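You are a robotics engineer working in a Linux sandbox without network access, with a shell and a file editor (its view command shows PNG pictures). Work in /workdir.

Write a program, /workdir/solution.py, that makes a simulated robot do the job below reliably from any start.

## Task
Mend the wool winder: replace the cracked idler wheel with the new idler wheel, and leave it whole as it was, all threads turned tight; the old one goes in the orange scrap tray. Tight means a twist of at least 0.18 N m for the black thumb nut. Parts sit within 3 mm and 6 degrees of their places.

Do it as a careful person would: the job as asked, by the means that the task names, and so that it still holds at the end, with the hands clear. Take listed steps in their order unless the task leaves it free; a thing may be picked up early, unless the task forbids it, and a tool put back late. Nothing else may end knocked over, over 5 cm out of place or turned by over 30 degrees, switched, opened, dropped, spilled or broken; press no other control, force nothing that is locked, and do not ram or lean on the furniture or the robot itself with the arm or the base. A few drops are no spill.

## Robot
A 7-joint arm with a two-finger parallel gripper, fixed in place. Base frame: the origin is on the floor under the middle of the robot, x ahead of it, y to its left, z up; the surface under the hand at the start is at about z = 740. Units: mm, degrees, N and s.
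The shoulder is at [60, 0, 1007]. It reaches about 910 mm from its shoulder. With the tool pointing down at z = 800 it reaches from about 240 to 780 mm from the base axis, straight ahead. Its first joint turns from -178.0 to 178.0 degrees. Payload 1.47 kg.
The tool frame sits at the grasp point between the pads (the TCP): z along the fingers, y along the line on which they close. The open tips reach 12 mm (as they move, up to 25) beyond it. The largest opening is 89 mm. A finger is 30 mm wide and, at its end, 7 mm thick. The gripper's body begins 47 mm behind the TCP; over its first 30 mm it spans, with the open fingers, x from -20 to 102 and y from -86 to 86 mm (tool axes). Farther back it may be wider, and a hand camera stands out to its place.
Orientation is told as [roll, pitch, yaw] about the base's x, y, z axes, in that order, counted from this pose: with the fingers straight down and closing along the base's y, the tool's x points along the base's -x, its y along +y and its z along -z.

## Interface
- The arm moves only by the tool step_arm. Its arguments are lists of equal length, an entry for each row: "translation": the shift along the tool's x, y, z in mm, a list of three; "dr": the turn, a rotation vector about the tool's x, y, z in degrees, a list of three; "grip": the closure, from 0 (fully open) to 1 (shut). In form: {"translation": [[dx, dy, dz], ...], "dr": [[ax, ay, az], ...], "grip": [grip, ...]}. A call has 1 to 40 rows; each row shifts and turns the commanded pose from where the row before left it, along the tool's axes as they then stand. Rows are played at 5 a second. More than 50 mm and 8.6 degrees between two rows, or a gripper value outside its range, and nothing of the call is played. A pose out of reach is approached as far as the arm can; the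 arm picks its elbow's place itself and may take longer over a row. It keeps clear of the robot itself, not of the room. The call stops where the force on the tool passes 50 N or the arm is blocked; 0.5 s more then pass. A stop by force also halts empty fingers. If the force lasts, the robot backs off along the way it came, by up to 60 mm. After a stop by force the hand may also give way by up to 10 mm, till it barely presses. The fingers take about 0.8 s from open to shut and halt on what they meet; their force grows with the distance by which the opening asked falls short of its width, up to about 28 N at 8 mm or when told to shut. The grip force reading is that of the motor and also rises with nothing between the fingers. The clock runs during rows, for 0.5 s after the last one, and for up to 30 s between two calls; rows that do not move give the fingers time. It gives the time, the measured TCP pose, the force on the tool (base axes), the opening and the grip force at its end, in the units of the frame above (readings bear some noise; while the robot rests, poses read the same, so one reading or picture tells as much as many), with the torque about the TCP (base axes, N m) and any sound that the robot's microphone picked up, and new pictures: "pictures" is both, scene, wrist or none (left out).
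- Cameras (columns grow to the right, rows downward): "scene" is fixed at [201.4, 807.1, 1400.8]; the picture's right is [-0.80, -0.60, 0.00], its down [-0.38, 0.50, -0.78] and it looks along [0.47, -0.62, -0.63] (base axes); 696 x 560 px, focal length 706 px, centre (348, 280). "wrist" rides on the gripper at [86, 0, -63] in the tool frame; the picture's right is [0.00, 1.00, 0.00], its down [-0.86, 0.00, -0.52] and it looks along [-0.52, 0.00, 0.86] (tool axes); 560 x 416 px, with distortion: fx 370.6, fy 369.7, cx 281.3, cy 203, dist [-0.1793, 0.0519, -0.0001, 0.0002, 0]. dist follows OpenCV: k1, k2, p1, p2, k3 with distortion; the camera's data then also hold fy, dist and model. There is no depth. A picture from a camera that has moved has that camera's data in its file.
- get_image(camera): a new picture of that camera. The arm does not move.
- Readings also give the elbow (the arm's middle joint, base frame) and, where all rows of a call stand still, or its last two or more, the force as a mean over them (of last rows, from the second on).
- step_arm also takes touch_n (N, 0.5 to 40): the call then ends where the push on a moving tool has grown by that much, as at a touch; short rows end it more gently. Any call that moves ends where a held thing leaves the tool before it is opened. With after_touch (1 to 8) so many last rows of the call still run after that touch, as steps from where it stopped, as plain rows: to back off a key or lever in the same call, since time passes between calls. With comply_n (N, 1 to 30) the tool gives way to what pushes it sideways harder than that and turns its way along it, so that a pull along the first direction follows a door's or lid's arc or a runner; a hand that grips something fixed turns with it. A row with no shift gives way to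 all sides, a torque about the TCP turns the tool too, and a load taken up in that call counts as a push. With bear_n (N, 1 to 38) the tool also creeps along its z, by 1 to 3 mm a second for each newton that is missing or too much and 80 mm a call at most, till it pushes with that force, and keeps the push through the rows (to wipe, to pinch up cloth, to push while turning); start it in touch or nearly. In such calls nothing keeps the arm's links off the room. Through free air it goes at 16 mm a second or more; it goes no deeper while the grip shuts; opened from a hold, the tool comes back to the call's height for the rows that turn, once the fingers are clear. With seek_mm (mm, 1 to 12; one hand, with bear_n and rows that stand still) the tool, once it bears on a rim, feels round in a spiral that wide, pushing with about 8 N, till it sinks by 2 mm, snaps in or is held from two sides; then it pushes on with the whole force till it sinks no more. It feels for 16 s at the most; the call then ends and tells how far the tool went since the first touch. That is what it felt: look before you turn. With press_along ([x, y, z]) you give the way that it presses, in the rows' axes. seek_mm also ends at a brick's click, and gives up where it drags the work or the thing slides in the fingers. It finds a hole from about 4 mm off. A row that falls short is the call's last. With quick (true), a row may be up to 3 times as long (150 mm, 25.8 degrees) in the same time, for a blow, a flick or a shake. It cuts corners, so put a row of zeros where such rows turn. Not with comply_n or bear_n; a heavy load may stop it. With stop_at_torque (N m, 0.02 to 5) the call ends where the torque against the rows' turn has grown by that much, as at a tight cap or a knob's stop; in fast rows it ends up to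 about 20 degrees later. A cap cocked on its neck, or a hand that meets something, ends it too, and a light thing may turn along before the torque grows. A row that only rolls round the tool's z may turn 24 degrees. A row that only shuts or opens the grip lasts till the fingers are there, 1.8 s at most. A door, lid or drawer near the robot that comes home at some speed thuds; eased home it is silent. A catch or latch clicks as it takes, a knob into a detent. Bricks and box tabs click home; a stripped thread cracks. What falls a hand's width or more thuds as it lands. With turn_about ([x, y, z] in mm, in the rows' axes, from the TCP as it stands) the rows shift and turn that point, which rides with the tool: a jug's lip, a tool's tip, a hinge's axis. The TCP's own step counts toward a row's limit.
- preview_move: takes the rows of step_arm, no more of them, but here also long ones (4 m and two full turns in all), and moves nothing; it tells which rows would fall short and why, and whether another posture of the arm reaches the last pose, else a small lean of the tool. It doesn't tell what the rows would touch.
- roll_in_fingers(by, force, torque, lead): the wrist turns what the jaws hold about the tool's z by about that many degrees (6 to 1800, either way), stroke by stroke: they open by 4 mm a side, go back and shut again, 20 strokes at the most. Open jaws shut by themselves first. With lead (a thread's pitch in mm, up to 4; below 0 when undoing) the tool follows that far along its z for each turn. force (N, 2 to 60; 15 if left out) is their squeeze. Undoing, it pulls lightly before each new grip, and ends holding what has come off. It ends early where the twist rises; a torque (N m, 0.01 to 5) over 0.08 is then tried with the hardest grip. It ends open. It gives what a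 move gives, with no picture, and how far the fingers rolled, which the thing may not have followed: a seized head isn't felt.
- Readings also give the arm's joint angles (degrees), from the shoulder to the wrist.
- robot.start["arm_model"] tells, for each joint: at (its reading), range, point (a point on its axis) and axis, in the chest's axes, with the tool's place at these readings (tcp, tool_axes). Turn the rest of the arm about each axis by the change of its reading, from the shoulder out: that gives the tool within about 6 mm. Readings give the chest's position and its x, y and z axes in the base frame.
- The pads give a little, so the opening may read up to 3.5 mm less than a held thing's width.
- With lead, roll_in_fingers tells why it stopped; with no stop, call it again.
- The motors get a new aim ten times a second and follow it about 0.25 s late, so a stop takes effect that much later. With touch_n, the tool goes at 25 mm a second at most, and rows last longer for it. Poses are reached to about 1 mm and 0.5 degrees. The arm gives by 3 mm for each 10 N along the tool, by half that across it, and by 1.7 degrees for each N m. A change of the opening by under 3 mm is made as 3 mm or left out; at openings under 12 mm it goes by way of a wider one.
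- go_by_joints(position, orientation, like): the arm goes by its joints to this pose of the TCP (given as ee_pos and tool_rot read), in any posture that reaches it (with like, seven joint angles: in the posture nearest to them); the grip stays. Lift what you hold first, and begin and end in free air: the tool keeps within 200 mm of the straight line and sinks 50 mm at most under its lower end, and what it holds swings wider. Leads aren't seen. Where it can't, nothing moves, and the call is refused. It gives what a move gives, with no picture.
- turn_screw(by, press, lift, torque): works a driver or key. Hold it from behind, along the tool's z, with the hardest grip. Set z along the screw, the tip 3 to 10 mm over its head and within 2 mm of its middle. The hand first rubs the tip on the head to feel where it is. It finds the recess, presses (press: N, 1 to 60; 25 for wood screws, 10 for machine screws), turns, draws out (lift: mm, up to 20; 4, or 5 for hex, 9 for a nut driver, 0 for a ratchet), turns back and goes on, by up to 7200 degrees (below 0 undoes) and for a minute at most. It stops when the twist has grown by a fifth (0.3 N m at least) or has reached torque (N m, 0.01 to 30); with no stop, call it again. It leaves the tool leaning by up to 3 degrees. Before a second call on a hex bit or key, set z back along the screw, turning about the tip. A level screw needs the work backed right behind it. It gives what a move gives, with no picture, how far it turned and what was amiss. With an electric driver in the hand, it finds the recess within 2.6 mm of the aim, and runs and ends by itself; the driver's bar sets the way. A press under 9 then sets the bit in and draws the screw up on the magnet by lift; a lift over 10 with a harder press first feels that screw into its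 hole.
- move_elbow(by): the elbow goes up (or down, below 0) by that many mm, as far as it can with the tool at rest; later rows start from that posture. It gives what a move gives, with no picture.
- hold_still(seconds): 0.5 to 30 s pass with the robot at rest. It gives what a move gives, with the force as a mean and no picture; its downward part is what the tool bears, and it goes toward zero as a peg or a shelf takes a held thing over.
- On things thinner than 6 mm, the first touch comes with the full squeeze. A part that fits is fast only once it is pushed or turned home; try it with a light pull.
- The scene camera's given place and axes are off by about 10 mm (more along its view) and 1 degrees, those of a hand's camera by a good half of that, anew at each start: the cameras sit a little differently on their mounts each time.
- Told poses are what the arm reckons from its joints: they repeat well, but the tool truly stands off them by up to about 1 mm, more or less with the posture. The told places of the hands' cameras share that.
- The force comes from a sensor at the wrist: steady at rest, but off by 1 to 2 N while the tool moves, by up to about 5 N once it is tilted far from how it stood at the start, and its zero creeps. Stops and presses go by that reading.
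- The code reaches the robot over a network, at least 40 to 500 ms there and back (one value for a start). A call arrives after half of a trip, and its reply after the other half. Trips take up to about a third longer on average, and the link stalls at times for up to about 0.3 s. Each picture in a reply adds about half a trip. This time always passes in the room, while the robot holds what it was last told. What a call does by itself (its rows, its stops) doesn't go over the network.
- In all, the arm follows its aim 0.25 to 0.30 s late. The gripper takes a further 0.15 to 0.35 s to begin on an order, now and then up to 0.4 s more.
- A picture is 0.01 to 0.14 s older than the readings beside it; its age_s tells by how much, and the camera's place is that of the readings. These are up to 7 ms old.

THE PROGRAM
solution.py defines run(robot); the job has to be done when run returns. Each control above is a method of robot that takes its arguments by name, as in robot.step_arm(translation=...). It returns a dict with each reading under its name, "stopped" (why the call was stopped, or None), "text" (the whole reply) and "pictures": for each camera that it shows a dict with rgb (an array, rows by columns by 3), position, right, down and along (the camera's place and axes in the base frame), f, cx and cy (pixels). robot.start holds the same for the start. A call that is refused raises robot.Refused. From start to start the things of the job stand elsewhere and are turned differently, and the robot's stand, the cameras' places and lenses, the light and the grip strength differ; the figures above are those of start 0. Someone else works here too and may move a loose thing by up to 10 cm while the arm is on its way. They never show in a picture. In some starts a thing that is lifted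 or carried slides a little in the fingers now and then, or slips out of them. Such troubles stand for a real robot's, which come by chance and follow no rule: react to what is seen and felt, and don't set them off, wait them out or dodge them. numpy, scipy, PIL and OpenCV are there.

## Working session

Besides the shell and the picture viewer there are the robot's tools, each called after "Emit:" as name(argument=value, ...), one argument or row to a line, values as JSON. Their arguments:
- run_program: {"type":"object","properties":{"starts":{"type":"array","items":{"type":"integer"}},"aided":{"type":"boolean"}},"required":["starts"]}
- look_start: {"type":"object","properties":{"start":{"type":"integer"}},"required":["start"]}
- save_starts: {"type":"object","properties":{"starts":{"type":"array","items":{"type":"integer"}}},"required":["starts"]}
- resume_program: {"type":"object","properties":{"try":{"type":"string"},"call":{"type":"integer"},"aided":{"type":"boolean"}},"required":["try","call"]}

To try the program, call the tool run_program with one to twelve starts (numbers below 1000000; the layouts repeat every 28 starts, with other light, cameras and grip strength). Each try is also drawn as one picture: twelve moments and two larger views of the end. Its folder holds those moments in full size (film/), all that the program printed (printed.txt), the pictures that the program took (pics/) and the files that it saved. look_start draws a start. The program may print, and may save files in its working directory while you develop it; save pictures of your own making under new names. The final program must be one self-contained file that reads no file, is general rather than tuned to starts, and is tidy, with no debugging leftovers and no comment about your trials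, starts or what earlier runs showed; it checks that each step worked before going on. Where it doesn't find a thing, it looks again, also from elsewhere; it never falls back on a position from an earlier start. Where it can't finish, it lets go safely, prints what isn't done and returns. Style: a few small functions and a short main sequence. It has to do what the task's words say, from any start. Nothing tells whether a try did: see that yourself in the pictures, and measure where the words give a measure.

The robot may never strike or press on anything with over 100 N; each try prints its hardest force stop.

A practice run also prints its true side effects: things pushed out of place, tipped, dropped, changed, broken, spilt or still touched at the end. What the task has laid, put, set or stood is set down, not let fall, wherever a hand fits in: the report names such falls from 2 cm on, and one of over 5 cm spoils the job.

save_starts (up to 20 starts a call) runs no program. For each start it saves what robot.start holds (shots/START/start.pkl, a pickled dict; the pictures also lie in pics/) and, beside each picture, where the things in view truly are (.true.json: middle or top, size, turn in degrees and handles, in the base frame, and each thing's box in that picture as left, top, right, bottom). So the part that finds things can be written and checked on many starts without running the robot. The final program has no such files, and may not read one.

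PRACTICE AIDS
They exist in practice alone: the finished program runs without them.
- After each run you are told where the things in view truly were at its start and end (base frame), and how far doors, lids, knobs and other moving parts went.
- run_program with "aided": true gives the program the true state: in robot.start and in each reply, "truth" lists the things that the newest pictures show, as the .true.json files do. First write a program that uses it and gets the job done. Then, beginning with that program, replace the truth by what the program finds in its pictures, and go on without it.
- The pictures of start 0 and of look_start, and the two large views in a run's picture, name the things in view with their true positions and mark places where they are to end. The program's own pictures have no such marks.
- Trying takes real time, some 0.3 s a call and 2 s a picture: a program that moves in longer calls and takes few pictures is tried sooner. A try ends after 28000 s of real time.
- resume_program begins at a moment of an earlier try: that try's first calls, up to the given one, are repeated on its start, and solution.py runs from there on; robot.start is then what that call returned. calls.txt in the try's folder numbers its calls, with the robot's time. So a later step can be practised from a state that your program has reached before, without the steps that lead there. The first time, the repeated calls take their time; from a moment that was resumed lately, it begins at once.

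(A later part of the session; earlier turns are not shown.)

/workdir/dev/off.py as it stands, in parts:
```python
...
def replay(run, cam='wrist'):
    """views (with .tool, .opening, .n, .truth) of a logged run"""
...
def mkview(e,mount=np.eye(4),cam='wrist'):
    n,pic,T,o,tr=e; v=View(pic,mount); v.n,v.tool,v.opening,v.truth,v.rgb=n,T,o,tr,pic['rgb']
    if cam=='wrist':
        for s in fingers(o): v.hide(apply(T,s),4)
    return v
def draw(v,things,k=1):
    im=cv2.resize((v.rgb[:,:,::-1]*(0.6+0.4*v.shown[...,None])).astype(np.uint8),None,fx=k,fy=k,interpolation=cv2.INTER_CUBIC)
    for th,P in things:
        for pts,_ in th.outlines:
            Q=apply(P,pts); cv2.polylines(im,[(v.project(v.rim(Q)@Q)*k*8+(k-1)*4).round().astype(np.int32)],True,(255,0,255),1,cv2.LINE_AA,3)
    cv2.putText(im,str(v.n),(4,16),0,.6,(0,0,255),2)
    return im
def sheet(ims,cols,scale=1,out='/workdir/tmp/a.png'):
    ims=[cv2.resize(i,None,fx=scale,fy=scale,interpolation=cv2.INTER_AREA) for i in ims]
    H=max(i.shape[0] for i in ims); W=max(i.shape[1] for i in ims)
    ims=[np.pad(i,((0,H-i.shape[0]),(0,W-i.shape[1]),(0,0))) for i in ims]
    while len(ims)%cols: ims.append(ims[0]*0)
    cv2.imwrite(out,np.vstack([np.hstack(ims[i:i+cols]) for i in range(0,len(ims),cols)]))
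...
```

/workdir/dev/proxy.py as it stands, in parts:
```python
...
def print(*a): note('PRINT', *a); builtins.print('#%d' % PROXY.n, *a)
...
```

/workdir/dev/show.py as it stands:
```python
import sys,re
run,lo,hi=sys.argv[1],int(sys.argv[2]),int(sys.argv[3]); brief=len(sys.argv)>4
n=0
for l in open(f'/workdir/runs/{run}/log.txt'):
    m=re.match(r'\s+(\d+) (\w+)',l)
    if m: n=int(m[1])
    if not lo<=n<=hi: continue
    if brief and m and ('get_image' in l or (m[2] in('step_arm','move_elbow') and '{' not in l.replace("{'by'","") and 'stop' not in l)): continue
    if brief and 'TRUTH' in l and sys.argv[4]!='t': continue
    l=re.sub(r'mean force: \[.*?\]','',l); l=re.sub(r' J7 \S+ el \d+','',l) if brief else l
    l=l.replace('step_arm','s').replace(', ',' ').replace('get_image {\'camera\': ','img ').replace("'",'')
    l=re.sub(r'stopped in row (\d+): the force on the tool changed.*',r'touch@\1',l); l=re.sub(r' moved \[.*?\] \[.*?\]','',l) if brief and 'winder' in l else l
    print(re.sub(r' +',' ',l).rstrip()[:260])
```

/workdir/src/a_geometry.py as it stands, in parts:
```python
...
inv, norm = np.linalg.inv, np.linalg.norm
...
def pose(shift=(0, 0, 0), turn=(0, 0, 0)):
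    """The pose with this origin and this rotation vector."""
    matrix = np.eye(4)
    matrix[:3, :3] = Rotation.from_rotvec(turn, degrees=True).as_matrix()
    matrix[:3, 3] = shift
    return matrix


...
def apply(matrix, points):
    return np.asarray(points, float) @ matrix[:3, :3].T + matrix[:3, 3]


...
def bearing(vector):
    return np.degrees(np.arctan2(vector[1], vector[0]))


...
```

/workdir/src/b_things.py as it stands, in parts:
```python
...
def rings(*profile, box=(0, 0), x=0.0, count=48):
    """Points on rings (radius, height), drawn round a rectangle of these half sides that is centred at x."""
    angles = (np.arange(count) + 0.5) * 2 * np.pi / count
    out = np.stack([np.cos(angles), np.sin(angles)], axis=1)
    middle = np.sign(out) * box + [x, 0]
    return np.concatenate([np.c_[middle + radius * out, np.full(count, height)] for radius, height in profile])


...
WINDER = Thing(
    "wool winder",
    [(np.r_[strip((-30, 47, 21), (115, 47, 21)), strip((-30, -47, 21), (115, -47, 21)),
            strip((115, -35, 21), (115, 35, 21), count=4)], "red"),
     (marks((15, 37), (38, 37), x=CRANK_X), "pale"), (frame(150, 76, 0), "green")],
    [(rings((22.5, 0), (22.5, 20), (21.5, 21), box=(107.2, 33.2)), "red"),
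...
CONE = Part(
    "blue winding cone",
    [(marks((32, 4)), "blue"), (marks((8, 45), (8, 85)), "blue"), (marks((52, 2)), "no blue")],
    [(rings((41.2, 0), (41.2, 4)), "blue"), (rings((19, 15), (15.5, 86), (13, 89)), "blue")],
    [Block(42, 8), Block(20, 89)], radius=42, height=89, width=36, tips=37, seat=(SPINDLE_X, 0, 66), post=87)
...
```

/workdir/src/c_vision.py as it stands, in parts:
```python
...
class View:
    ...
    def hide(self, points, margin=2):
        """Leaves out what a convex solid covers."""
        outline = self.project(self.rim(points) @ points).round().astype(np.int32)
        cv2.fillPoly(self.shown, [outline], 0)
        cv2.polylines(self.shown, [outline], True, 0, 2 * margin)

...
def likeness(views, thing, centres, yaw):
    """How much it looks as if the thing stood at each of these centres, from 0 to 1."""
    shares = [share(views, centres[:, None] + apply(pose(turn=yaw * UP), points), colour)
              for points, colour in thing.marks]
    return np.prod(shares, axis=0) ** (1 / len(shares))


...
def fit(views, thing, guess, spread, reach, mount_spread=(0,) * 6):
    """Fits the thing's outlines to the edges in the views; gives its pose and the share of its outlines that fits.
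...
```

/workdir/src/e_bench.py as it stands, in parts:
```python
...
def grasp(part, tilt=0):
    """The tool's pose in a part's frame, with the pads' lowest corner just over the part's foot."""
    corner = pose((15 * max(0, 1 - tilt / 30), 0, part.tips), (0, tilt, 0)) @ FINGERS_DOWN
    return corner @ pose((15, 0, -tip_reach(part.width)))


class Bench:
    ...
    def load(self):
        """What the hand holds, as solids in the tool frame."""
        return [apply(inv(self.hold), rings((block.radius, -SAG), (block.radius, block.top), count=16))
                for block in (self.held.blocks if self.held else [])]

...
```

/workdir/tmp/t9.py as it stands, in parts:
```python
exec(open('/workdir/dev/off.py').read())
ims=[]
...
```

View /workdir/runs/018_start76/film.png

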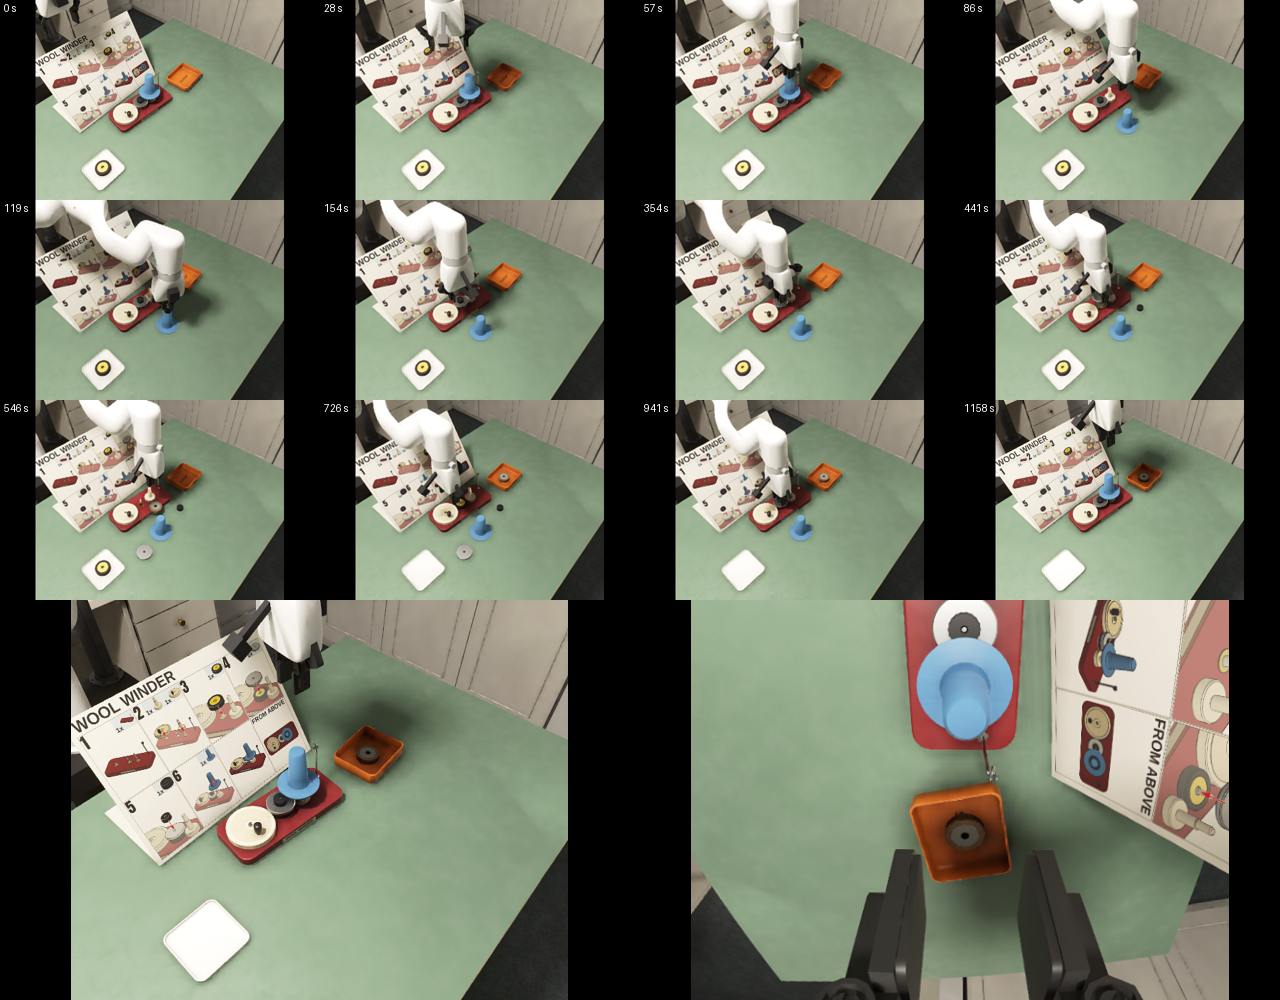

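```bash
cd /workdir && python3 dev/show.py 018_start76 330 430 t | cut -c1-220 | tail -70
```

```text
INJECT (black thumb nut put_on) foot at [708.1 250.4 775.8]
LANDED (black thumb nut put_on) ([709.0 249.0 746.0] 0)
PRINT black thumb nut: it has slipped out of the fingers
 fit black thumb nut 4 0.08 [588.1 147.1 786. ] moved [0.8 0.3 0. ] [ 0. 0. -0.] err [-120.9 -101.9 -0. ] z 46.0 tilt 0.0/0
 search black thumb nut 4 0.91 [720.1 244.8 740. ] err [11.1 -4.2 -0. ] z 0.0 tilt 0.0/0
 fit black thumb nut 4 0.88 [720. 243.5 740. ] moved [-0.1 -1.3 0. ] [0. 0. 0.] err [11. -5.5 -0. ] z 0.0 tilt 0.0/0
 fit black thumb nut 4 0.88 [720. 243.5 740. ] moved [-0.1 -1.3 0. ] [0. 0. 0.] err [11. -5.5 -0. ] z 0.0 tilt 0.0/0
 SPOT black thumb nut True like 0.91 err [11. -5.5 -0. ] z 0.0 tilt 0.0/0
 348 s 11 {touch_n: 8} t 852.8 p [720.1 242.7 832.3] r [0.0 -0.4 -30.0] F [-0.9 0.3 -0.1] Tz 0.0 o 14.0
 fit black thumb nut 1 0.89 [721.7 243.5 740. ] moved [1.7 0. 0. ] [0. 0. 0.] err [12.7 -5.5 -0. ] z 0.0 tilt 0.0/0
 fit black thumb nut 1 0.00 [588.3 146.3 786. ] moved [0. 0. 0.] [ 0. 0. -0.] err [-120.7 -102.7 -0. ] z 46.0 tilt 0.0/0
 SPOT black thumb nut True like 0.87 err [12.7 -5.5 -0. ] z 0.0 tilt 0.0/0
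 353 s 3 {touch_n: 8} t 859.5 p [721.4 242.9 788.4] r [-0.1 -0.4 -30.0] F [-0.7 0.3 -0.2] Tz 0.0 o 44.8
 fit black thumb nut 1 0.85 [722. 243.6 740. ] moved [0.3 0. 0. ] [0. 0. 0.] err [13. -5.4 -0. ] z 0.0 tilt 0.0/0
 355 s 7 {touch_n: 5} t 861.8 p [721.4 242.9 767.2] r [-0.1 -0.3 -30.0] F [-0.7 0.3 -0.1] Tz 0.0 o 44.8
 362 s 1 {touch_n: 8} t 878.2 p [584.0 101.6 867.8] r [-0.1 -0.1 82.9] F [-0.3 0.0 -0.1] Tz 0.0 o 27.2
 fit wool winder 1 0.80 [588.4 146.4 740. ] err [ 0.4 1.4 -1.3] z 0.0 tilt 0.0/0
 SPOT wool winder True like 0.60 err [ 0.4 1.4 -1.3] z 0.0 tilt 0.0/0
 365 s 2 {touch_n: 8} t 881.4 p [588.3 146.1 845.0] r [0.0 0.1 82.6] F [-0.8 0.4 -0.2] Tz 0.0 o 27.2
 366 s 24 {touch_n: 4} t 885.7 p [588.5 147.0 820.0] r [0.0 0.1 82.6] F [-0.4 0.3 0.6] Tz 0.01 o 26.8 touch@18
 370 roll_in_fingers 0 {by: 720 lead: 1 force: 25 torque: 0.27} t 940.7 p [588.5 145.0 817.8] r [0.7 -0.2 82.5] F [-0.5 0.4 -0.1] Tz 0.0 o 40.9 ;fingers rolled: 720.0;strokes: 5
 371 roll_in_fingers 0 {by: 720 lead: 1 force: 25 torque: 0.27} t 992.0 p [588.0 145.3 816.4] r [1.1 -0.6 81.7] F [-0.7 0.3 0.0] Tz 0.0 o 40.9 ;fingers rolled: 720.0;strokes: 5
 372 roll_in_fingers 0 {by: 720 lead: 1 force: 25 torque: 0.27} t 1044.1 p [588.3 145.1 814.9] r [1.1 -1.2 81.3] F [-0.6 0.4 0.1] Tz 0.0 o 40.9 ;fingers rolled: 720.0;strokes: 5
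 373 roll_in_fingers 0 {by: 720 lead: 1 force: 25 torque: 0.27} t 1058.8 p [588.2 144.9 815.0] r [0.5 -1.4 97.4] F [-0.7 0.5 0.0] Tz -0.01 o 41.6 ;fingers rolled: 31.0;strokes: 2;stopped: the twist at the wrist rose to t
 382 s 1 {touch_n: 8} t 1070.9 p [582.6 102.4 865.7] r [0.1 0.2 82.7] F [-0.5 0.6 -0.1] Tz 0.0 o 40.9
 fit wool winder 1 0.79 [587.4 146.1 740. ] err [-0.6 1.1 -0.8] z 0.0 tilt 0.0/0
 SPOT wool winder True like 0.62 err [-0.6 1.1 -0.8] z 0.0 tilt 0.0/0
 387 s 2 {touch_n: 8} t 1076.3 p [586.9 146.1 842.8] r [-0.3 -0.2 83.0] F [-0.6 0.3 0.0] Tz 0.0 o 16.0
 388 s 19 {touch_n: 5} t 1080.2 p [588.0 145.8 825.0] r [0.2 -0.2 83.0] F [-0.8 0.3 0.5] Tz 0.0 o 16.0 touch@16
STEP put_on blue winding cone
 391 s 3 {touch_n: 8} t 1086.4 p [723.5 115.0 866.6] r [0.0 0.2 75.2] F [-0.5 0.6 0.1] Tz 0.0 o 16.0
 fit blue winding cone 1 0.88 [722.5 115.8 740. ] moved [-1.7 1.3 0. ] [0. 0. 0.] err [-0.5 0.8 -0. ] z 0.0 tilt 0.0/0
 fit blue winding cone 1 0.04 [593.1 194.3 806. ] moved [0. 0. 0.] [ 0. 0. -0.] err [-129.9 79.3 -0. ] z 66.0 tilt 0.0/0
 SPOT blue winding cone True like 0.82 err [-0.5 0.8 -0. ] z 0.0 tilt 0.0/0
 396 s 2 {touch_n: 8} t 1091.8 p [722.6 116.0 864.3] r [-0.2 -0.1 74.9] F [-0.5 0.8 -0.1] Tz 0.0 o 54.0
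 fit blue winding cone 1 0.90 [722.2 115.8 740. ] moved [-0.3 -0.1 0. ] [0. 0. 0.] err [-0.8 0.8 -0. ] z 0.0 tilt 0.0/0
 398 s 17 {touch_n: 5} t 1096.2 p [723.0 116.3 802.1] r [-0.2 -0.1 74.9] F [-0.6 0.3 -0.1] Tz 0.0 o 54.0
 403 s 1 {touch_n: 8} t 1104.3 p [582.2 101.7 901.9] r [0.2 0.0 83.1] F [-0.5 0.3 -0.5] Tz 0.0 o 35.6
 fit wool winder 1 0.94 [587.1 146.3 740. ] err [-0.9 1.3 -0.7] z 0.0 tilt 0.0/0
 SPOT wool winder True like 0.43 err [-0.9 1.3 -0.7] z 0.0 tilt 0.0/0
 406 s 2 {touch_n: 8} t 1108.4 p [593.2 194.3 909.5] r [-0.1 -0.1 83.5] F [-0.5 0.6 -0.4] Tz 0.01 o 35.6
 407 s 34 {touch_n: 4} t 1114.3 p [593.1 194.2 874.9] r [-0.1 -0.1 83.5] F [-0.5 0.3 0.2] Tz 0.0 o 34.7 touch@26
 408 s 3 {bear_n: 7 seek_mm: 3} t 1131.5 p [591.8 193.2 874.8] r [-0.8 -0.5 82.2] F [2.3 1.7 5.6] Tz 0.02 o 34.7 ;the tool went since the first touch: [-1.8 -1.3 -0.1]
 413 s 4 {touch_n: 8} t 1140.9 p [581.3 101.6 864.6] r [0.0 -0.1 83.0] F [-0.6 0.5 -0.1] Tz 0.01 o 49.7
 fit wool winder 1 0.43 [587.7 145.5 740. ] err [-0.3 0.5 -1.1] z 0.0 tilt 0.0/0
 search wool winder 1 0.60 [584.8 101.8 740. ] err [ -3.2 -43.2 2.7] z 0.0 tilt 0.0/0
 fit wool winder 1 0.18 [583.5 102.4 740. ] err [ -4.5 -42.6 1.4] z 0.0 tilt 0.0/0
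 fit wool winder 1 0.25 [582.1 102.6 740. ] err [ -5.9 -42.4 -0.7] z 0.0 tilt 0.0/0
 SPOT wool winder True like 0.53 err [-0.3 0.5 -1.1] z 0.0 tilt 0.0/0
 418 s 1 {touch_n: 8} t 1146.9 p [593.5 193.4 938.5] r [0.0 -0.1 83.0] F [-0.7 0.4 -0.3] Tz 0.0 o 15.7
 419 s 19 {touch_n: 5} t 1150.8 p [593.7 193.7 920.5] r [0.1 -0.1 83.0] F [-0.6 0.5 0.4] Tz 0.0 o 15.7 touch@16
PRINT real 1573.9108533859253 cpu 30.455508664
```

```bash
cd /workdir && cat dev/trouble.py; for r in 012 014 016 017; do echo == $r; python3 dev/trouble.py $r 2>&1 | cut -c1-200; done
```

```text
import sys,re,pickle,glob,numpy as np
from scipy.spatial.transform import Rotation as R
np.set_printoptions(precision=0,suppress=True,linewidth=200)
W={'new idler wheel':51.5,'cracked idler wheel':51,'wheel guard':58,'black thumb nut':26.7,'blue winding cone':35}
for d in sorted(glob.glob(f'/workdir/runs/{sys.argv[1]}_*'),key=lambda d:int(d.split('start')[1])):
    log=pickle.load(open(d+'/log.pkl','rb')); last={}; rel={}; out=[]; prevheld=None
    for n,(name,kw,r) in enumerate(log):
        if 'ee_pos' not in r: continue
        p=np.array(r['ee_pos']); M=R.from_euler('xyz',r['tool_rot'],degrees=True).as_matrix(); held=None
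        for t in r.get('truth',[]) or []:
            if 'centre' not in t or t['name'] in('crank wheel','cone spindle'): continue
            c=np.array(t['centre']); k=t['name']; q=M.T@(c-p)
            if k in W and abs(r['opening']-W[k])<4 and r['gripper_force']>15 and np.linalg.norm(q[:2])<25 and -60<q[2]<0:
                held=k
                if k in rel and (np.linalg.norm(q-rel[k][0])>2.9 or abs(t['tilt']-rel[k][1])>3) and name!='roll_in_fingers': out.append(f'#{n} SLIDE {k} {q-rel[k][0]} tilt {t["tilt"]} z {c[2]}')
                rel[k]=(q,t['tilt'])
            else:
                was=rel.pop(k,None)
                if k in last and np.linalg.norm(c-last[k])>(8 if was is None else 4) and name!='roll_in_fingers': out.append(f'#{n} {"DROP" if was else "MOVED"} {k} {last[k]} by {c-last[k]} tilt {t.get("tilt")} hand {np.linalg.norm(p-last[k]):.0f} away')
            last[k]=c
    print(d.split('/')[-1],*out,sep='\n   ')
== 012
012_start40
012_start41
012_start42
012_start43
012_start44
012_start45
   #79 SLIDE cracked idler wheel [ 1.  0. -6.] tilt 0 z 816.0
012_start46
012_start47
   #79 DROP black thumb nut [325. 457. 796.] by [ -1.  -8. -50.] tilt 180 hand 23 away
012_start48
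   #80 SLIDE cracked idler wheel [-0.  0. -7.] tilt 1 z 855.0
   #102 SLIDE new idler wheel [-0. -0. -0.] tilt 6 z 889.0
   #103 SLIDE new idler wheel [ 0.  0. -0.] tilt 0 z 888.0
   #119 SLIDE new idler wheel [ 1. -0.  0.] tilt 11 z 890.0
   #120 SLIDE new idler wheel [ 0. -0. -1.] tilt 20 z 849.0
   #122 SLIDE new idler wheel [-0. -0.  0.] tilt 1 z 826.0
012_start49
012_start50
   #136 MOVED blue winding cone [742. 146. 784.] by [59. 64.  0.] tilt 0 hand 152 away
012_start51
   #204 SLIDE blue winding cone [-0.  0. -8.] tilt 0 z 877.0
== 014
014_start46
014_start47
014_start52
014_start53
   #30 SLIDE blue winding cone [ -1.   1. -26.] tilt 6 z 788.0
   #32 DROP blue winding cone [512. 279. 788.] by [-1. -2. -4.] tilt 0 hand 44 away
014_start54
014_start55
014_start56
   #72 MOVED blue winding cone [540. 297. 784.] by [-60.  77.   0.] tilt 0 hand 174 away
014_start57
   #152 DROP black thumb nut [545. 292. 761.] by [  8. -10. -15.] tilt 0 hand 84 away
014_start58
   #80 SLIDE cracked idler wheel [-0.  0. -6.] tilt 0 z 856.0
   #117 SLIDE new idler wheel [-0. -0.  0.] tilt 5 z 847.0
   #119 SLIDE new idler wheel [ 0.  0. -2.] tilt 0 z 822.0
   #142 SLIDE wheel guard [-1.  0. -1.] tilt 4 z 844.0
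   #144 SLIDE wheel guard [ 0.  0. -0.] tilt 0 z 821.0
   #166 SLIDE black thumb nut [ 1. -1.  0.] tilt 5 z 847.0
   #168 SLIDE black thumb nut [0. 0. 0.] tilt 0 z 824.0
   #207 SLIDE blue winding cone [ 0.  0. -0.] tilt 6 z 885.0
   #209 SLIDE blue winding cone [-1.  0.  0.] tilt 0 z 892.0
014_start59
014_start60
014_start61
   #132 MOVED black thumb nut [563. 231. 746.] by [-52.  11.   0.] tilt 0 hand 115 away
== 016
016_start46
   #124 MOVED wool winder base [ 440. -492.  791.] by [24. 67.  0.] tilt 0 hand 201 away
   #124 MOVED new idler wheel [ 440. -492.  770.] by [24. 68.  0.] tilt 0 hand 211 away
   #124 MOVED wheel guard [ 525. -324.  744.] by [23. 35.  0.] tilt 0 hand 135 away
   #134 MOVED wool winder base [ 464. -425.  791.] by [11. 11.  0.] tilt 0 hand 158 away
   #134 MOVED new idler wheel [ 464. -424.  770.] by [11. 10.  0.] tilt 0 hand 163 away
   #134 MOVED wheel guard [ 548. -289.  744.] by [ 9. 12.  0.] tilt 0 hand 83 away
   #144 MOVED wool winder base [ 475. -414.  791.] by [ 5. 35.  0.] tilt 0 hand 159 away
   #144 MOVED new idler wheel [ 475. -414.  770.] by [ 5. 35.  0.] tilt 0 hand 166 away
   #144 MOVED wheel guard [ 557. -277.  744.] by [20. 26.  0.] tilt 0 hand 87 away
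   #146 MOVED wool winder base [ 480. -379.  791.] by [19. 27.  0.] tilt 0 hand 160 away
   #146 MOVED new idler wheel [ 480. -379.  770.] by [19. 27.  0.] tilt 0 hand 166 away
   #146 MOVED wheel guard [ 577. -251.  744.] by [22. 22.  0.] tilt 0 hand 83 away
   #146 MOVED cracked idler wheel [ 662. -262.  751.] by [23. 17.  0.] tilt 0 hand 117 away
   #146 MOVED orange scrap tray [ 663. -262.  755.] by [23. 17.  0.] tilt 0 hand 115 away
   #148 MOVED wool winder base [ 499. -352.  791.] by [22. 40.  0.] tilt 0 hand 163 away
   #148 MOVED new idler wheel [ 499. -352.  770.] by [22. 40.  0.] tilt 0 hand 169 away
   #148 MOVED wheel guard [ 599. -229.  744.] by [30. 33.  0.] tilt 0 hand 83 away
   #148 MOVED cracked idler wheel [ 685. -245.  751.] by [29. 15.  0.] tilt 0 hand 117 away
   #148 MOVED orange scrap tray [ 686. -245.  755.] by [29. 15.  0.] tilt 0 hand 115 away
   #150 MOVED wool winder base [ 521. -312.  791.] by [21. 29.  0.] tilt 0 hand 160 away
   #150 MOVED new idler wheel [ 521. -312.  770.] by [21. 29.  0.] tilt 0 hand 166 away
   #150 MOVED wheel guard [ 629. -196.  744.] by [29. 22.  0.] tilt 0 hand 87 away
   #150 MOVED cracked idler wheel [ 714. -230.  751.] by [22. 12.  0.] tilt 0 hand 122 away
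   #150 MOVED orange scrap tray [ 715. -230.  755.] by [22. 11.  0.] tilt 0 hand 120 away
016_start47
   #240 MOVED wheel guard [276. 490. 744.] by [-75. -55.   0.] tilt 0 hand 35 away
016_start53
016_start56
   #80 SLIDE cracked idler wheel [ 2.  1. -2.] tilt 0 z 838.0
   #209 SLIDE blue winding cone [ 0.  1. -1.] tilt 4 z 884.0
   #211 SLIDE blue winding cone [-0. -0. -0.] tilt 0 z 890.0
016_start61
   #83 SLIDE cracked idler wheel [-0. -0. -5.] tilt 0 z 769.0
016_start62
016_start63
016_start64
   #141 SLIDE wheel guard [-0. -1. -0.] tilt 4 z 860.0
   #166 SLIDE black thumb nut [ 0. -0. -0.] tilt 4 z 847.0
   #168 SLIDE black thumb nut [-0. -0. -0.] tilt 0 z 824.0
   #201 SLIDE blue winding cone [-0.  1.  0.] tilt 5 z 884.0
   #203 SLIDE blue winding cone [-0. -1.  1.] tilt 0 z 892.0
016_start65
   #211 DROP blue winding cone [689. 237. 854.] by [ 2.  2. -3.] tilt 1 hand 19 away
016_start66
   #136 MOVED wheel guard [566. 194. 744.] by [-98.  16.   0.] tilt 0 hand 35 away
   #186 DROP black thumb nut [505. 388. 761.] by [  9.  -5. -15.] tilt 0 hand 92 away
016_start67
   #191 DROP blue winding cone [525. 203. 855.] by [ 1.  2. -4.] tilt 0 hand 17 away
016_start68
== 017
017_start46
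017_start47
017_start69
017_start70
   #67 SLIDE black thumb nut [ 0. -0.  4.] tilt 0 z 848.0
017_start71
   #174 MOVED wheel guard [679. 292. 744.] by [50. 79.  0.] tilt 0 hand 36 away
017_start72
   #183 MOVED wheel guard [556. 163. 744.] by [-69.  20.   0.] tilt 0 hand 36 away
017_start73
   #228 MOVED cracked idler wheel [608. 110. 747.] by [-76. -22.   0.] tilt 0 hand 40 away
017_start74
017_start75
   #182 MOVED wheel guard [273. 491. 744.] by [21. 57.  0.] tilt 0 hand 34 away
017_start76
   #50 SLIDE blue winding cone [-0. -1. -4.] tilt 0 z 906.0
   #238 SLIDE blue winding cone [ -0.  -0. -15.] tilt 0 z 785.0
017_start78
017_start79
   #105 SLIDE cracked idler wheel [ 1. -0. -8.] tilt 0 z 814.0
   #256 SLIDE blue winding cone [ 0. -1. -1.] tilt 4 z 851.0
```

```bash
cd /workdir && cat dev/proxy.py; cat dev/off.py; cat dev/stat.py
```

```text
# ---- development wrapper
import pickle, time, traceback
np.set_printoptions(precision=1, suppress=True, linewidth=200)
import builtins
LOG = open('log.txt', 'w')
def note(*a): builtins.print(*a, file=LOG, flush=True)
def print(*a): note('PRINT', *a); builtins.print('#%d' % PROXY.n, *a)
def _truth(thing, P):
    name = {'wool winder': 'wool winder base', 'leaflet': 'winder leaflet', 'spares dish': 'white spares dish', 'orange scrap tray': 'orange scrap tray inside'}.get(thing.name, thing.name)
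    t = PROXY.truth.get(name)
    if not t: return ''
    c = t.get('centre', t.get('top'))
    return 'err %s z %.1f tilt %.1f/%s' % (np.r_[P[:2, 3] - c[:2], wrapped(bearing(P[:, 0]) - t['yaw']) * (len(thing.yaws) > 1 or thing.name == 'wool winder')], P[2, 3] - t.get('foot_top_z', [740])[0], norm(swing(UP, P[:3, 2])), t.get('tilt'))
_fit, _search = fit, search
FITS = []
def fit(views, thing, guess, spread, *a, **k):
    P, f = _fit(views, thing, guess, spread, *a, **k); d = inv(guess) @ P
    FITS.append((PROXY.n, [v.n for v in views], thing.name, guess, P, f, spread, views[0].mount))
    note('      fit', thing.name, len(views), '%.2f' % f, P[:3, 3], 'moved', d[:3, 3], turn_of(d), _truth(thing, P), *(('mount', views[0].mount[:3, 3], turn_of(views[0].mount).round(2).tolist()) if len(a) > 1 else ()))
    return P, f
def search(views, thing, *a, **k):
    P, f = _search(views, thing, *a, **k)
    note('      search', thing.name, len(views), '%.2f' % f, P[:3, 3], _truth(thing, P))
    return P, f
_attempt = attempt
def attempt(bench, step, thing):
    note('STEP', step.__name__, thing.name); return _attempt(bench, step, thing)
_spot = spot
def spot(bench, views, thing, *a):
    r = _spot(bench, views, thing, *a)
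    P = bench.places.get(thing)
    note('      SPOT', thing.name, r, *(('like %.2f' % likeness(views, thing, P[None, :3, 3], bearing(P[:, 0]))[0], _truth(thing, P)) if r else ())); return r
_init = View.__init__
def _new(s, *a, **k): _init(s, *a, **k); s.n = PROXY.n - 1
View.__init__ = _new
class Proxy:
    def __init__(s, robot):
        s.robot, s.start, s.Refused, s.n, s.log, s.truth = robot, robot.start, robot.Refused, 0, [], {}
        s.take('start', {}, robot.start)
    def take(s, name, kw, r):
        for t in r.get('truth', []) or []:
            if isinstance(t, dict):
                old = s.truth.get(t['name']); s.truth[t['name']] = t
                if old and 'centre' in t and (norm(np.subtract(old['centre'], t['centre'])) > 2.5 or abs(old.get('tilt', 0) - t.get('tilt', 0)) > 2):
                    note('      TRUTH moved', t['name'], old['centre'], '->', t['centre'], 'tilt', t.get('tilt'))
        s.log.append((name, kw, r))
        if 'ee_pos' in r:
            o = {k: v for k, v in kw.items() if k not in ('translation', 'dr', 'grip')}
            extra = [l for l in r['text'].split('\n') if not l.startswith(('chest', 'joint', 'elbow', 'truth', 't:', 'ee_pos', 'tool_rot', 'ft_', 'opening', 'gripper_force'))]
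            note(' ', s.n, name, len(kw.get('grip', [])), o or '', 't', r['t'], 'p', r['ee_pos'], 'r', r['tool_rot'], 'F', r['ft_force'], 'Tz', r['ft_torque'][2], 'o', r['opening'], 'J7', r['joint angles'][6], 'el', round(r['elbow'][2]), ';'.join(extra)[:330])
        else:
            note(' ', s.n, name, kw)
        s.n += 1
    def __getattr__(s, name):
        def call(**kw):
            r = getattr(s.robot, name)(**kw); s.take(name, kw, r); return r
        return call
def wrap(job):
    def run(robot):
        global PROXY
        PROXY = Proxy(robot); t0 = time.time()
        try: job(PROXY)
        except Exception: print(traceback.format_exc())
        finally:
            pickle.dump(PROXY.log, open('log.pkl', 'wb')); pickle.dump(FITS, open('fits.pkl', 'wb')); print('real', time.time() - t0, 'cpu', time.process_time())
    return run
import sys,time,pickle,glob; sys.path.insert(0,'/workdir/dev')
for f in sorted(glob.glob('/workdir/src/[a-e]_*.py')): exec(compile(open(f).read(),f,'exec'))
np.set_printoptions(precision=1,suppress=True,linewidth=200)
def replay(run, cam='wrist'):
    """views (with .tool, .opening, .n, .truth) of a logged run"""
    log=pickle.load(open(f'/workdir/runs/{run}/log.pkl','rb')); out=[]; truth={}
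    for n,e in enumerate(log):
        r=e[-1]
        for t in r.get('truth',[]) or []: truth[t['name']]=t
        if 'ee_pos' in r:
            T=pose(r['ee_pos']); T[:3,:3]=Rotation.from_euler('xyz',r['tool_rot'],degrees=True).as_matrix(); T=T@FINGERS_DOWN; o=r['opening']
        if cam in r.get('pictures',{}) and n:
            out.append((n,r['pictures'][cam],T,o,dict(truth)))
    return out,truth
def mkview(e,mount=np.eye(4),cam='wrist'):
    n,pic,T,o,tr=e; v=View(pic,mount); v.n,v.tool,v.opening,v.truth,v.rgb=n,T,o,tr,pic['rgb']
    if cam=='wrist':
        for s in fingers(o): v.hide(apply(T,s),4)
    return v
def draw(v,things,k=1):
    im=cv2.resize((v.rgb[:,:,::-1]*(0.6+0.4*v.shown[...,None])).astype(np.uint8),None,fx=k,fy=k,interpolation=cv2.INTER_CUBIC)
    for th,P in things:
        for pts,_ in th.outlines:
            Q=apply(P,pts); cv2.polylines(im,[(v.project(v.rim(Q)@Q)*k*8+(k-1)*4).round().astype(np.int32)],True,(255,0,255),1,cv2.LINE_AA,3)
    cv2.putText(im,str(v.n),(4,16),0,.6,(0,0,255),2)
    return im
def sheet(ims,cols,scale=1,out='/workdir/tmp/a.png'):
    ims=[cv2.resize(i,None,fx=scale,fy=scale,interpolation=cv2.INTER_AREA) for i in ims]
    H=max(i.shape[0] for i in ims); W=max(i.shape[1] for i in ims)
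    ims=[np.pad(i,((0,H-i.shape[0]),(0,W-i.shape[1]),(0,0))) for i in ims]
    while len(ims)%cols: ims.append(ims[0]*0)
    cv2.imwrite(out,np.vstack([np.hstack(ims[i:i+cols]) for i in range(0,len(ims),cols)]))
def err(P,t):
    c=t.get('centre',t.get('top')); return np.r_[P[:2,3]-c[:2],wrapped(bearing(P[:,0])-t['yaw'])]
THINGS={t.name:t for t in (WINDER,TRAY,DISH,LEAFLET,CONE,NUT,GUARD,OLD_WHEEL,NEW_WHEEL)}
def fitsheet(run,pred=lambda f:True,cols=6,scale=.56,lo=0,hi=1e9):
    E={e[0]:e for e in replay(run)[0]}; ims=[]
    for f in pickle.load(open(f'/workdir/runs/{run}/fits.pkl','rb')):
        n,vs,name,guess,P,sh,spread,mount=f
        if len(vs)==1 and pred(f) and lo<=n<=hi and vs[0] in E:
            im=draw(mkview(E[vs[0]],mount),[(THINGS[name],P)]); cv2.putText(im,'%s %.2f'%(name[-12:],sh),(60,16),0,.6,(0,0,255),2); ims.append(im)
    sheet(ims,cols,scale); return len(ims)
import sys,re,pickle,glob,numpy as np
np.set_printoptions(precision=1,suppress=True,linewidth=200)
# per run: nut twist, presses, seeks, things moved by others, slides
for d in sorted(glob.glob(f'/workdir/runs/{sys.argv[1]}_*'),key=lambda d:int(d.split('start')[1])):
    log=pickle.load(open(d+'/log.pkl','rb')); out=[]; tw=[]; pr=[]; sk=[]; rolls=[]
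    for n,(name,kw,r) in enumerate(log):
        if name=='roll_in_fingers': rolls.append(int(float(re.search(r'fingers rolled: (\S+)',r['text'])[1])))
        if name=='step_arm' and len(kw['dr'])==2 and abs(kw['dr'][0][2]-1.2)<1e-3: tw.append(r['ft_torque'][2])
        if (kw.get('touch_n')==5 or kw.get('bear_n',0)>10) and 14<r['opening']<27.2 and kw['grip'][0]<1: pr.append(round(r['ee_pos'][2]-25.2,1))
        if 'seek_mm' in kw: sk.append((n,round(log[n-1][2]['ee_pos'][2]),round(r['ee_pos'][2])))
        if 'leant' in r.get('text','') or 'thud' in r.get('text','') or 'crack' in r.get('text','').split('truth')[0].replace('cracked',''): out.append((n,re.findall(r'[^\n]*(?:leant|thud|sound)[^\n]*',r['text'])))
    print(d.split('/')[-1],'rolls',sum(x for x in rolls if x<0),sum(x for x in rolls if x>0),'twist',tw,'tops',pr,'seeks',sk,out[:3])
```

```bash
cd /workdir && cat runs/018_start83/printed.txt | head -20; grep -n "INJECT\|LANDED" runs/018_start83/log.txt runs/018_start72/log.txt runs/018_start81/log.txt runs/018_start73/log.txt runs/018_start82/log.txt runs/018_start75/log.txt runs/018_start80/log.txt runs/018_start76/log.txt | sed 's/runs.018_//; s/.log.txt//' | cut -c1-150
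```

```text
#72 black thumb nut: it has slipped out of the fingers
#93 black thumb nut: it was not between the fingers
#122 black thumb nut: it was not between the fingers
#151 black thumb nut: it was not between the fingers
#180 black thumb nut: it was not between the fingers
#209 black thumb nut: it was not between the fingers
#238 black thumb nut: it was not between the fingers
#242 Not done: take off the black thumb nut
#242 Not done: take off the wheel guard
#242 Not done: scrap the cracked idler wheel
#242 Not done: put on the new idler wheel
#242 Not done: put on the wheel guard
#242 Not done: put on the black thumb nut
#242 Not done: put on the blue winding cone
#242 real 922.2681221961975 cpu 23.819838913
start83:109:INJECT ('black thumb nut', 'take_off') foot at [637.9 335.5 839.1]
start83:116:LANDED ('black thumb nut', 'take_off') ([636.0, 336.0, 792.0], 4)
start72:124:INJECT ('black thumb nut', 'take_off') foot at [601.6 355.4 837.8]
start72:130:LANDED ('black thumb nut', 'take_off') ([562.0, 384.0, 753.0], 90)
start81:109:INJECT ('black thumb nut', 'take_off') foot at [630.7 280.8 839.1]
start81:115:LANDED ('black thumb nut', 'take_off') ([606.0, 303.0, 775.0], 90)
start73:91:INJECT ('blue winding cone', 'take_off') foot at [575.4 207.1 866.7]
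start73:97:LANDED ('blue winding cone', 'take_off') ([582.0, 189.0, 767.0], 107)
start82:77:INJECT ('blue winding cone', 'take_off') foot at [660.6 230.4 868.5]
start82:84:LANDED ('blue winding cone', 'take_off') ([662.0, 235.0, 870.0], 7)
start75:213:INJECT ('new idler wheel', 'put_on') foot at [835.6 254.2 944.2]
start75:219:LANDED ('new idler wheel', 'put_on') ([836.0, 252.0, 751.0], 0)
start75:336:INJECT ('wheel guard', 'put_on') foot at [321.1 435.8 839.7]
start75:342:LANDED ('wheel guard', 'put_on') ([322.0, 438.0, 744.0], 0)
start75:452:INJECT ('black thumb nut', 'put_on') foot at [615.8 409.1 839.8]
start75:458:LANDED ('black thumb nut', 'put_on') ([669.0, 395.0, 747.0], 178)
start80:163:INJECT ('cracked idler wheel', 'scrap') foot at [643.2 194.8 829.8]
start80:169:LANDED ('cracked idler wheel', 'scrap') ([643.0, 195.0, 770.0], 0)
start76:75:INJECT ('blue winding cone', 'take_off') foot at [680.4 172.  867.5]
start76:82:LANDED ('blue winding cone', 'take_off') ([721.0, 154.0, 784.0], 0)
start76:215:INJECT ('wheel guard', 'take_off') foot at [694.  10. 838.]
start76:221:LANDED ('wheel guard', 'take_off') ([693.0, 9.0, 744.0], 0)
start76:288:INJECT ('cracked idler wheel', 'scrap') foot at [609.3 185.6 864.8]
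start76:294:LANDED ('cracked idler wheel', 'scrap') ([645.0, 172.0, 769.0], 180)
start76:372:INJECT ('new idler wheel', 'put_on') foot at [598.9 -70.  790.1]
start76:377:LANDED ('new idler wheel', 'put_on') ([678.0, -126.0, 751.0], 0)
start76:492:INJECT ('black thumb nut', 'put_on') foot at [708.1 250.4 775.8]
start76:497:LANDED ('black thumb nut', 'put_on') ([709.0, 249.0, 746.0], 0)
```

```bash
cd /workdir && python3 dev/show.py 018_start83 70 95 t | cut -c1-200; python3 - <<'E'
exec(open('/workdir/dev/off.py').read())
E,tr=replay('018_start83')
ims=[draw(mkview(e),[]) for e in E if 72<=e[0]<=95]
sheet(ims,3,0.8)
print([e[0] for e in E if 72<=e[0]<=95])
E
```

```text
LANDED (black thumb nut take_off) ([636.0 336.0 792.0] 4)
PRINT black thumb nut: it has slipped out of the fingers
 fit black thumb nut 4 0.19 [655.8 325.9 786. ] moved [-0.7 -0.2 0. ] [ 0. 0. -0.] err [ 19.8 -10.1 -0. ] z 2.0 tilt 0.0/4
 search black thumb nut 4 0.87 [634.5 337.8 786. ] err [-1.5 1.8 0. ] z 2.0 tilt 0.0/4
 fit black thumb nut 4 0.86 [634.7 336.2 786. ] moved [ 0.2 -1.6 0. ] [0. 0. 0.] err [-1.3 0.2 0. ] z 2.0 tilt 0.0/4
 fit black thumb nut 4 0.86 [634.8 336.2 786. ] moved [ 0.3 -1.6 0. ] [0. 0. 0.] err [-1.2 0.2 0. ] z 2.0 tilt 0.0/4
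 SPOT black thumb nut True like 0.86 err [-1.2 0.2 0. ] z 2.0 tilt 0.0/4
 85 s 9 {touch_n: 8} t 371.6 p [634.2 336.4 876.9] r [0.2 0.2 -134.9] F [0.0 -0.2 0.0] Tz 0.0 o 14.0
 fit black thumb nut 1 0.81 [635.3 336.6 786. ] moved [0.5 0.3 0. ] [0. 0. 0.] err [-0.7 0.6 0. ] z 2.0 tilt 0.0/4
 fit black thumb nut 1 0.29 [656.1 325.7 786. ] moved [-0.6 0.1 0. ] [ 0. 0. -0.] err [ 20.1 -10.3 -0. ] z 2.0 tilt 0.0/4
 SPOT black thumb nut True like 0.80 err [-0.7 0.6 0. ] z 2.0 tilt 0.0/4
 90 s 3 {touch_n: 8} t 378.2 p [635.3 336.4 834.0] r [-0.3 0.2 -134.9] F [0.3 -0.2 0.2] Tz 0.0 o 44.8
 fit black thumb nut 1 0.78 [635.4 336.7 786. ] moved [0.1 0.1 0. ] [0. 0. 0.] err [-0.6 0.7 0. ] z 2.0 tilt 0.0/4
 92 s 7 {touch_n: 5} t 380.2 p [635.0 337.0 822.0] r [-0.1 -0.1 -134.9] F [-0.6 0.1 0.8] Tz 0.0 o 44.8 touch@6
PRINT black thumb nut: it was not between the fingers
[76, 78, 80, 82, 86, 91]
```

View /workdir/tmp/a.png

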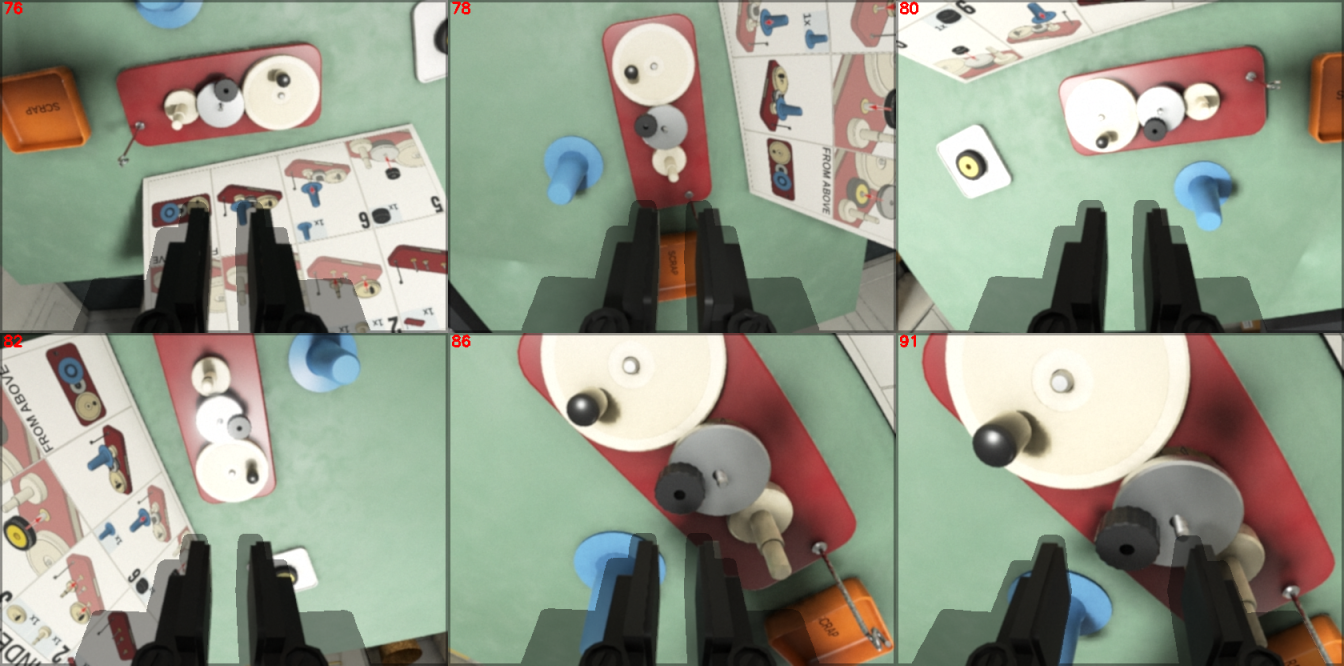

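```bash
cd /workdir && cp -r src tmp/src_ctx4 && cat > tmp/t10.py <<'E'
exec(open('/workdir/dev/off.py').read())
import re
for d in sorted(glob.glob('/workdir/runs/017_*')):
    run=d.split('/')[-1]
    E={e[0]:e for e in replay(run)[0]}
    for f in pickle.load(open(d+'/fits.pkl','rb')):
        n,vs,name,guess,P,sh,spread,mount=f
        if name=='wool winder' and len(vs)==1 and vs[0] in E and 33<E[vs[0]][3]<37:
            out=[]
            for sag in (10,30):
                v=mkview(E[vs[0]],mount)
                for b in CONE.blocks: v.hide(apply(v.tool@inv(grasp(CONE)),rings((b.radius,-sag),(b.radius,b.top),count=16)),6)
                Q,ft=fit([v],WINDER,guess,(10,10,0,0,0,6),4)
                out.append('%.2f %.2f %s'%(ft,likeness([v],WINDER,Q[None,:3,3],bearing(Q[:,0]))[0],(Q@pose(CONE.seat))[:2,3]))
            print(run,n,out); break
E
python3 tmp/t10.py; for r in 72 81 73; do python3 dev/show.py 018_start$r 40 130 t | grep -A14 LANDED | cut -c1-150 | grep -v "^ *[0-9]"; done
```

```text
017_start46 242 ['0.95 0.49 [ 464.9 -449.9]', '0.95 0.49 [ 464.9 -449.9]']
017_start47 263 ['0.95 0.49 [549.6 370.8]', '0.95 0.49 [549.5 370.8]']
017_start69 254 ['0.95 0.49 [657.5 237.2]', '0.95 0.49 [657.3 237.2]']
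017_start70 260 ['0.96 0.49 [569.7 320.9]', '0.96 0.49 [569.7 320.9]']
017_start71 295 ['0.95 0.49 [460.7 412.6]', '0.95 0.49 [460.6 412.6]']
017_start72 288 ['0.95 0.49 [682.5 231.9]', '0.95 0.49 [682.6 231.9]']
017_start74 247 ['0.94 0.49 [ 465.3 -450. ]', '0.95 0.49 [ 465.3 -450. ]']
017_start76 242 ['0.94 0.46 [593.4 194.6]', '0.94 0.46 [593.3 194.6]']
017_start78 239 ['0.94 0.49 [598.6 171.2]', '0.94 0.49 [598.6 171.2]']
017_start79 253 ['0.94 0.49 [613.6  68.6]', '0.94 0.49 [613.6  68.6]']
LANDED (black thumb nut take_off) ([562.0 384.0 753.0] 90)
PRINT black thumb nut: it has slipped out of the fingers
 fit black thumb nut 4 0.06 [689.7 280.8 786. ] moved [-1. -0.2 0. ] [0. 0. 0.] err [ 127.7 -103.2 0. ] z 50.0 tilt 0.0/90
 search black thumb nut 4 0.82 [569.4 579.6 744. ] err [ 7.4 195.6 0. ] z 8.0 tilt 0.0/90
 fit black thumb nut 4 0.29 [570.7 577.1 744. ] moved [ 1.3 -2.5 0. ] [0. 0. 0.] err [ 8.7 193.1 0. ] z 8.0 tilt 0.0/90
 fit black thumb nut 4 0.29 [570.5 576.9 744. ] moved [ 1.1 -2.7 0. ] [0. 0. 0.] err [ 8.5 192.9 0. ] z 8.0 tilt 0.0/90
 SPOT black thumb nut False
 search black thumb nut 1 0.80 [555.8 371.8 740. ] err [ -6.2 -12.2 0. ] z 4.0 tilt 0.0/90
 fit black thumb nut 4 0.07 [689.2 281.2 786. ] moved [-1.3 -0.8 0. ] [0. 0. 0.] err [ 127.2 -102.8 0. ] z 50.0 tilt 0.0/90
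 search black thumb nut 4 0.82 [567.8 579.1 744. ] err [ 5.8 195.1 0. ] z 8.0 tilt 0.0/90
 fit black thumb nut 4 0.32 [568.4 577.6 744. ] moved [ 0.6 -1.5 0. ] [0. 0. 0.] err [ 6.4 193.6 0. ] z 8.0 tilt 0.0/90
 fit black thumb nut 4 0.34 [569.8 576.9 744. ] moved [ 2.1 -2.2 0. ] [0. 0. 0.] err [ 7.8 192.9 0. ] z 8.0 tilt 0.0/90
 SPOT black thumb nut False
 fit black thumb nut 4 0.10 [690. 280.5 786. ] moved [-0.7 0.1 0. ] [0. 0. 0.] err [ 128. -103.5 0. ] z 50.0 tilt 0.0/90
 search black thumb nut 4 0.82 [561.6 384. 740. ] err [-0.4 -0. 0. ] z 4.0 tilt 0.0/90
LANDED (black thumb nut take_off) ([606.0 303.0 775.0] 90)
PRINT black thumb nut: it has slipped out of the fingers
 fit black thumb nut 4 0.07 [645.5 263. 786. ] moved [-0.9 -0.6 0. ] [0. 0. 0.] err [ 39.5 -40. -0. ] z 30.0 tilt 0.0/90
 search black thumb nut 4 0.84 [563.2 488.5 744. ] err [-42.8 185.5 0. ] z -12.0 tilt 0.0/90
 fit black thumb nut 4 0.28 [562. 488.4 744. ] moved [-1.2 -0.1 0. ] [0. 0. 0.] err [-44. 185.4 0. ] z -12.0 tilt 0.0/90
 fit black thumb nut 4 0.30 [561.7 488.5 744. ] moved [-1.5 0. 0. ] [0. 0. 0.] err [-44.3 185.5 0. ] z -12.0 tilt 0.0/90
 SPOT black thumb nut False
 search black thumb nut 1 0.80 [618.6 296.6 761. ] err [12.6 -6.4 0. ] z 5.0 tilt 0.0/90
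 fit black thumb nut 4 0.07 [645.6 263. 786. ] moved [-1. -0.6 0. ] [0. 0. 0.] err [ 39.6 -40. -0. ] z 30.0 tilt 0.0/90
 search black thumb nut 4 0.81 [571.2 490.6 744. ] err [-34.8 187.6 0. ] z -12.0 tilt 0.0/90
 fit black thumb nut 4 0.31 [569.6 491. 744. ] moved [-1.6 0.4 0. ] [0. 0. 0.] err [-36.4 188. 0. ] z -12.0 tilt 0.0/90
 fit black thumb nut 4 0.31 [568.9 490.5 744. ] moved [-2.4 -0. 0. ] [0. 0. 0.] err [-37.1 187.5 0. ] z -12.0 tilt 0.0/90
 SPOT black thumb nut False
 fit black thumb nut 4 0.09 [645.9 262. 786. ] moved [-0.1 -0. 0. ] [0. 0. 0.] err [ 39.9 -41. -0. ] z 30.0 tilt 0.0/90
 search black thumb nut 4 0.85 [560.2 481.7 744. ] err [-45.8 178.7 0. ] z -12.0 tilt 0.0/90
LANDED (blue winding cone take_off) ([582.0 189.0 767.0] 107)
PRINT blue winding cone: it has slipped out of the fingers
 fit blue winding cone 4 0.04 [688.2 234.2 806. ] moved [0.4 3. 0. ] [ 0. 0. -0.] err [106.2 45.2 0. ] z 107.0 tilt 0.0/107
 search blue winding cone 4 0.76 [601.6 197.3 740. ] err [19.6 8.3 0. ] z 41.0 tilt 0.0/107
 fit blue winding cone 4 0.26 [599.7 197.6 740. ] moved [-1.9 0.3 0. ] [0. 0. 0.] err [17.7 8.6 0. ] z 41.0 tilt 0.0/107
 fit blue winding cone 4 0.24 [600.3 195.3 740. ] moved [-1.3 -2. 0. ] [0. 0. 0.] err [18.3 6.3 0. ] z 41.0 tilt 0.0/107
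 SPOT blue winding cone False
 search blue winding cone 1 0.73 [648.8 266.7 761. ] err [66.8 77.7 0. ] z 62.0 tilt 0.0/107
 fit blue winding cone 4 0.03 [690.3 234.8 806. ] moved [0.5 5.1 0. ] [ 0. 0. -0.] err [108.3 45.8 0. ] z 107.0 tilt 0.0/107
 search blue winding cone 4 0.79 [597.4 197.4 740. ] err [15.4 8.4 0. ] z 41.0 tilt 0.0/107
 fit blue winding cone 4 0.26 [595.9 195.4 740. ] moved [-1.5 -2. 0. ] [0. 0. 0.] err [13.9 6.4 0. ] z 41.0 tilt 0.0/107
 fit blue winding cone 4 0.29 [595.6 191.3 740. ] moved [-1.9 -6.1 0. ] [0. 0. 0.] err [13.6 2.3 0. ] z 41.0 tilt 0.0/107
 SPOT blue winding cone False
 fit blue winding cone 4 0.06 [684.1 236.3 806. ] moved [-2.8 -0.2 0. ] [ 0. 0. -0.] err [102.1 47.3 0. ] z 107.0 tilt 0.0/107
 search blue winding cone 4 0.74 [601.6 197.5 740. ] err [19.6 8.5 0. ] z 41.0 tilt 0.0/107
```

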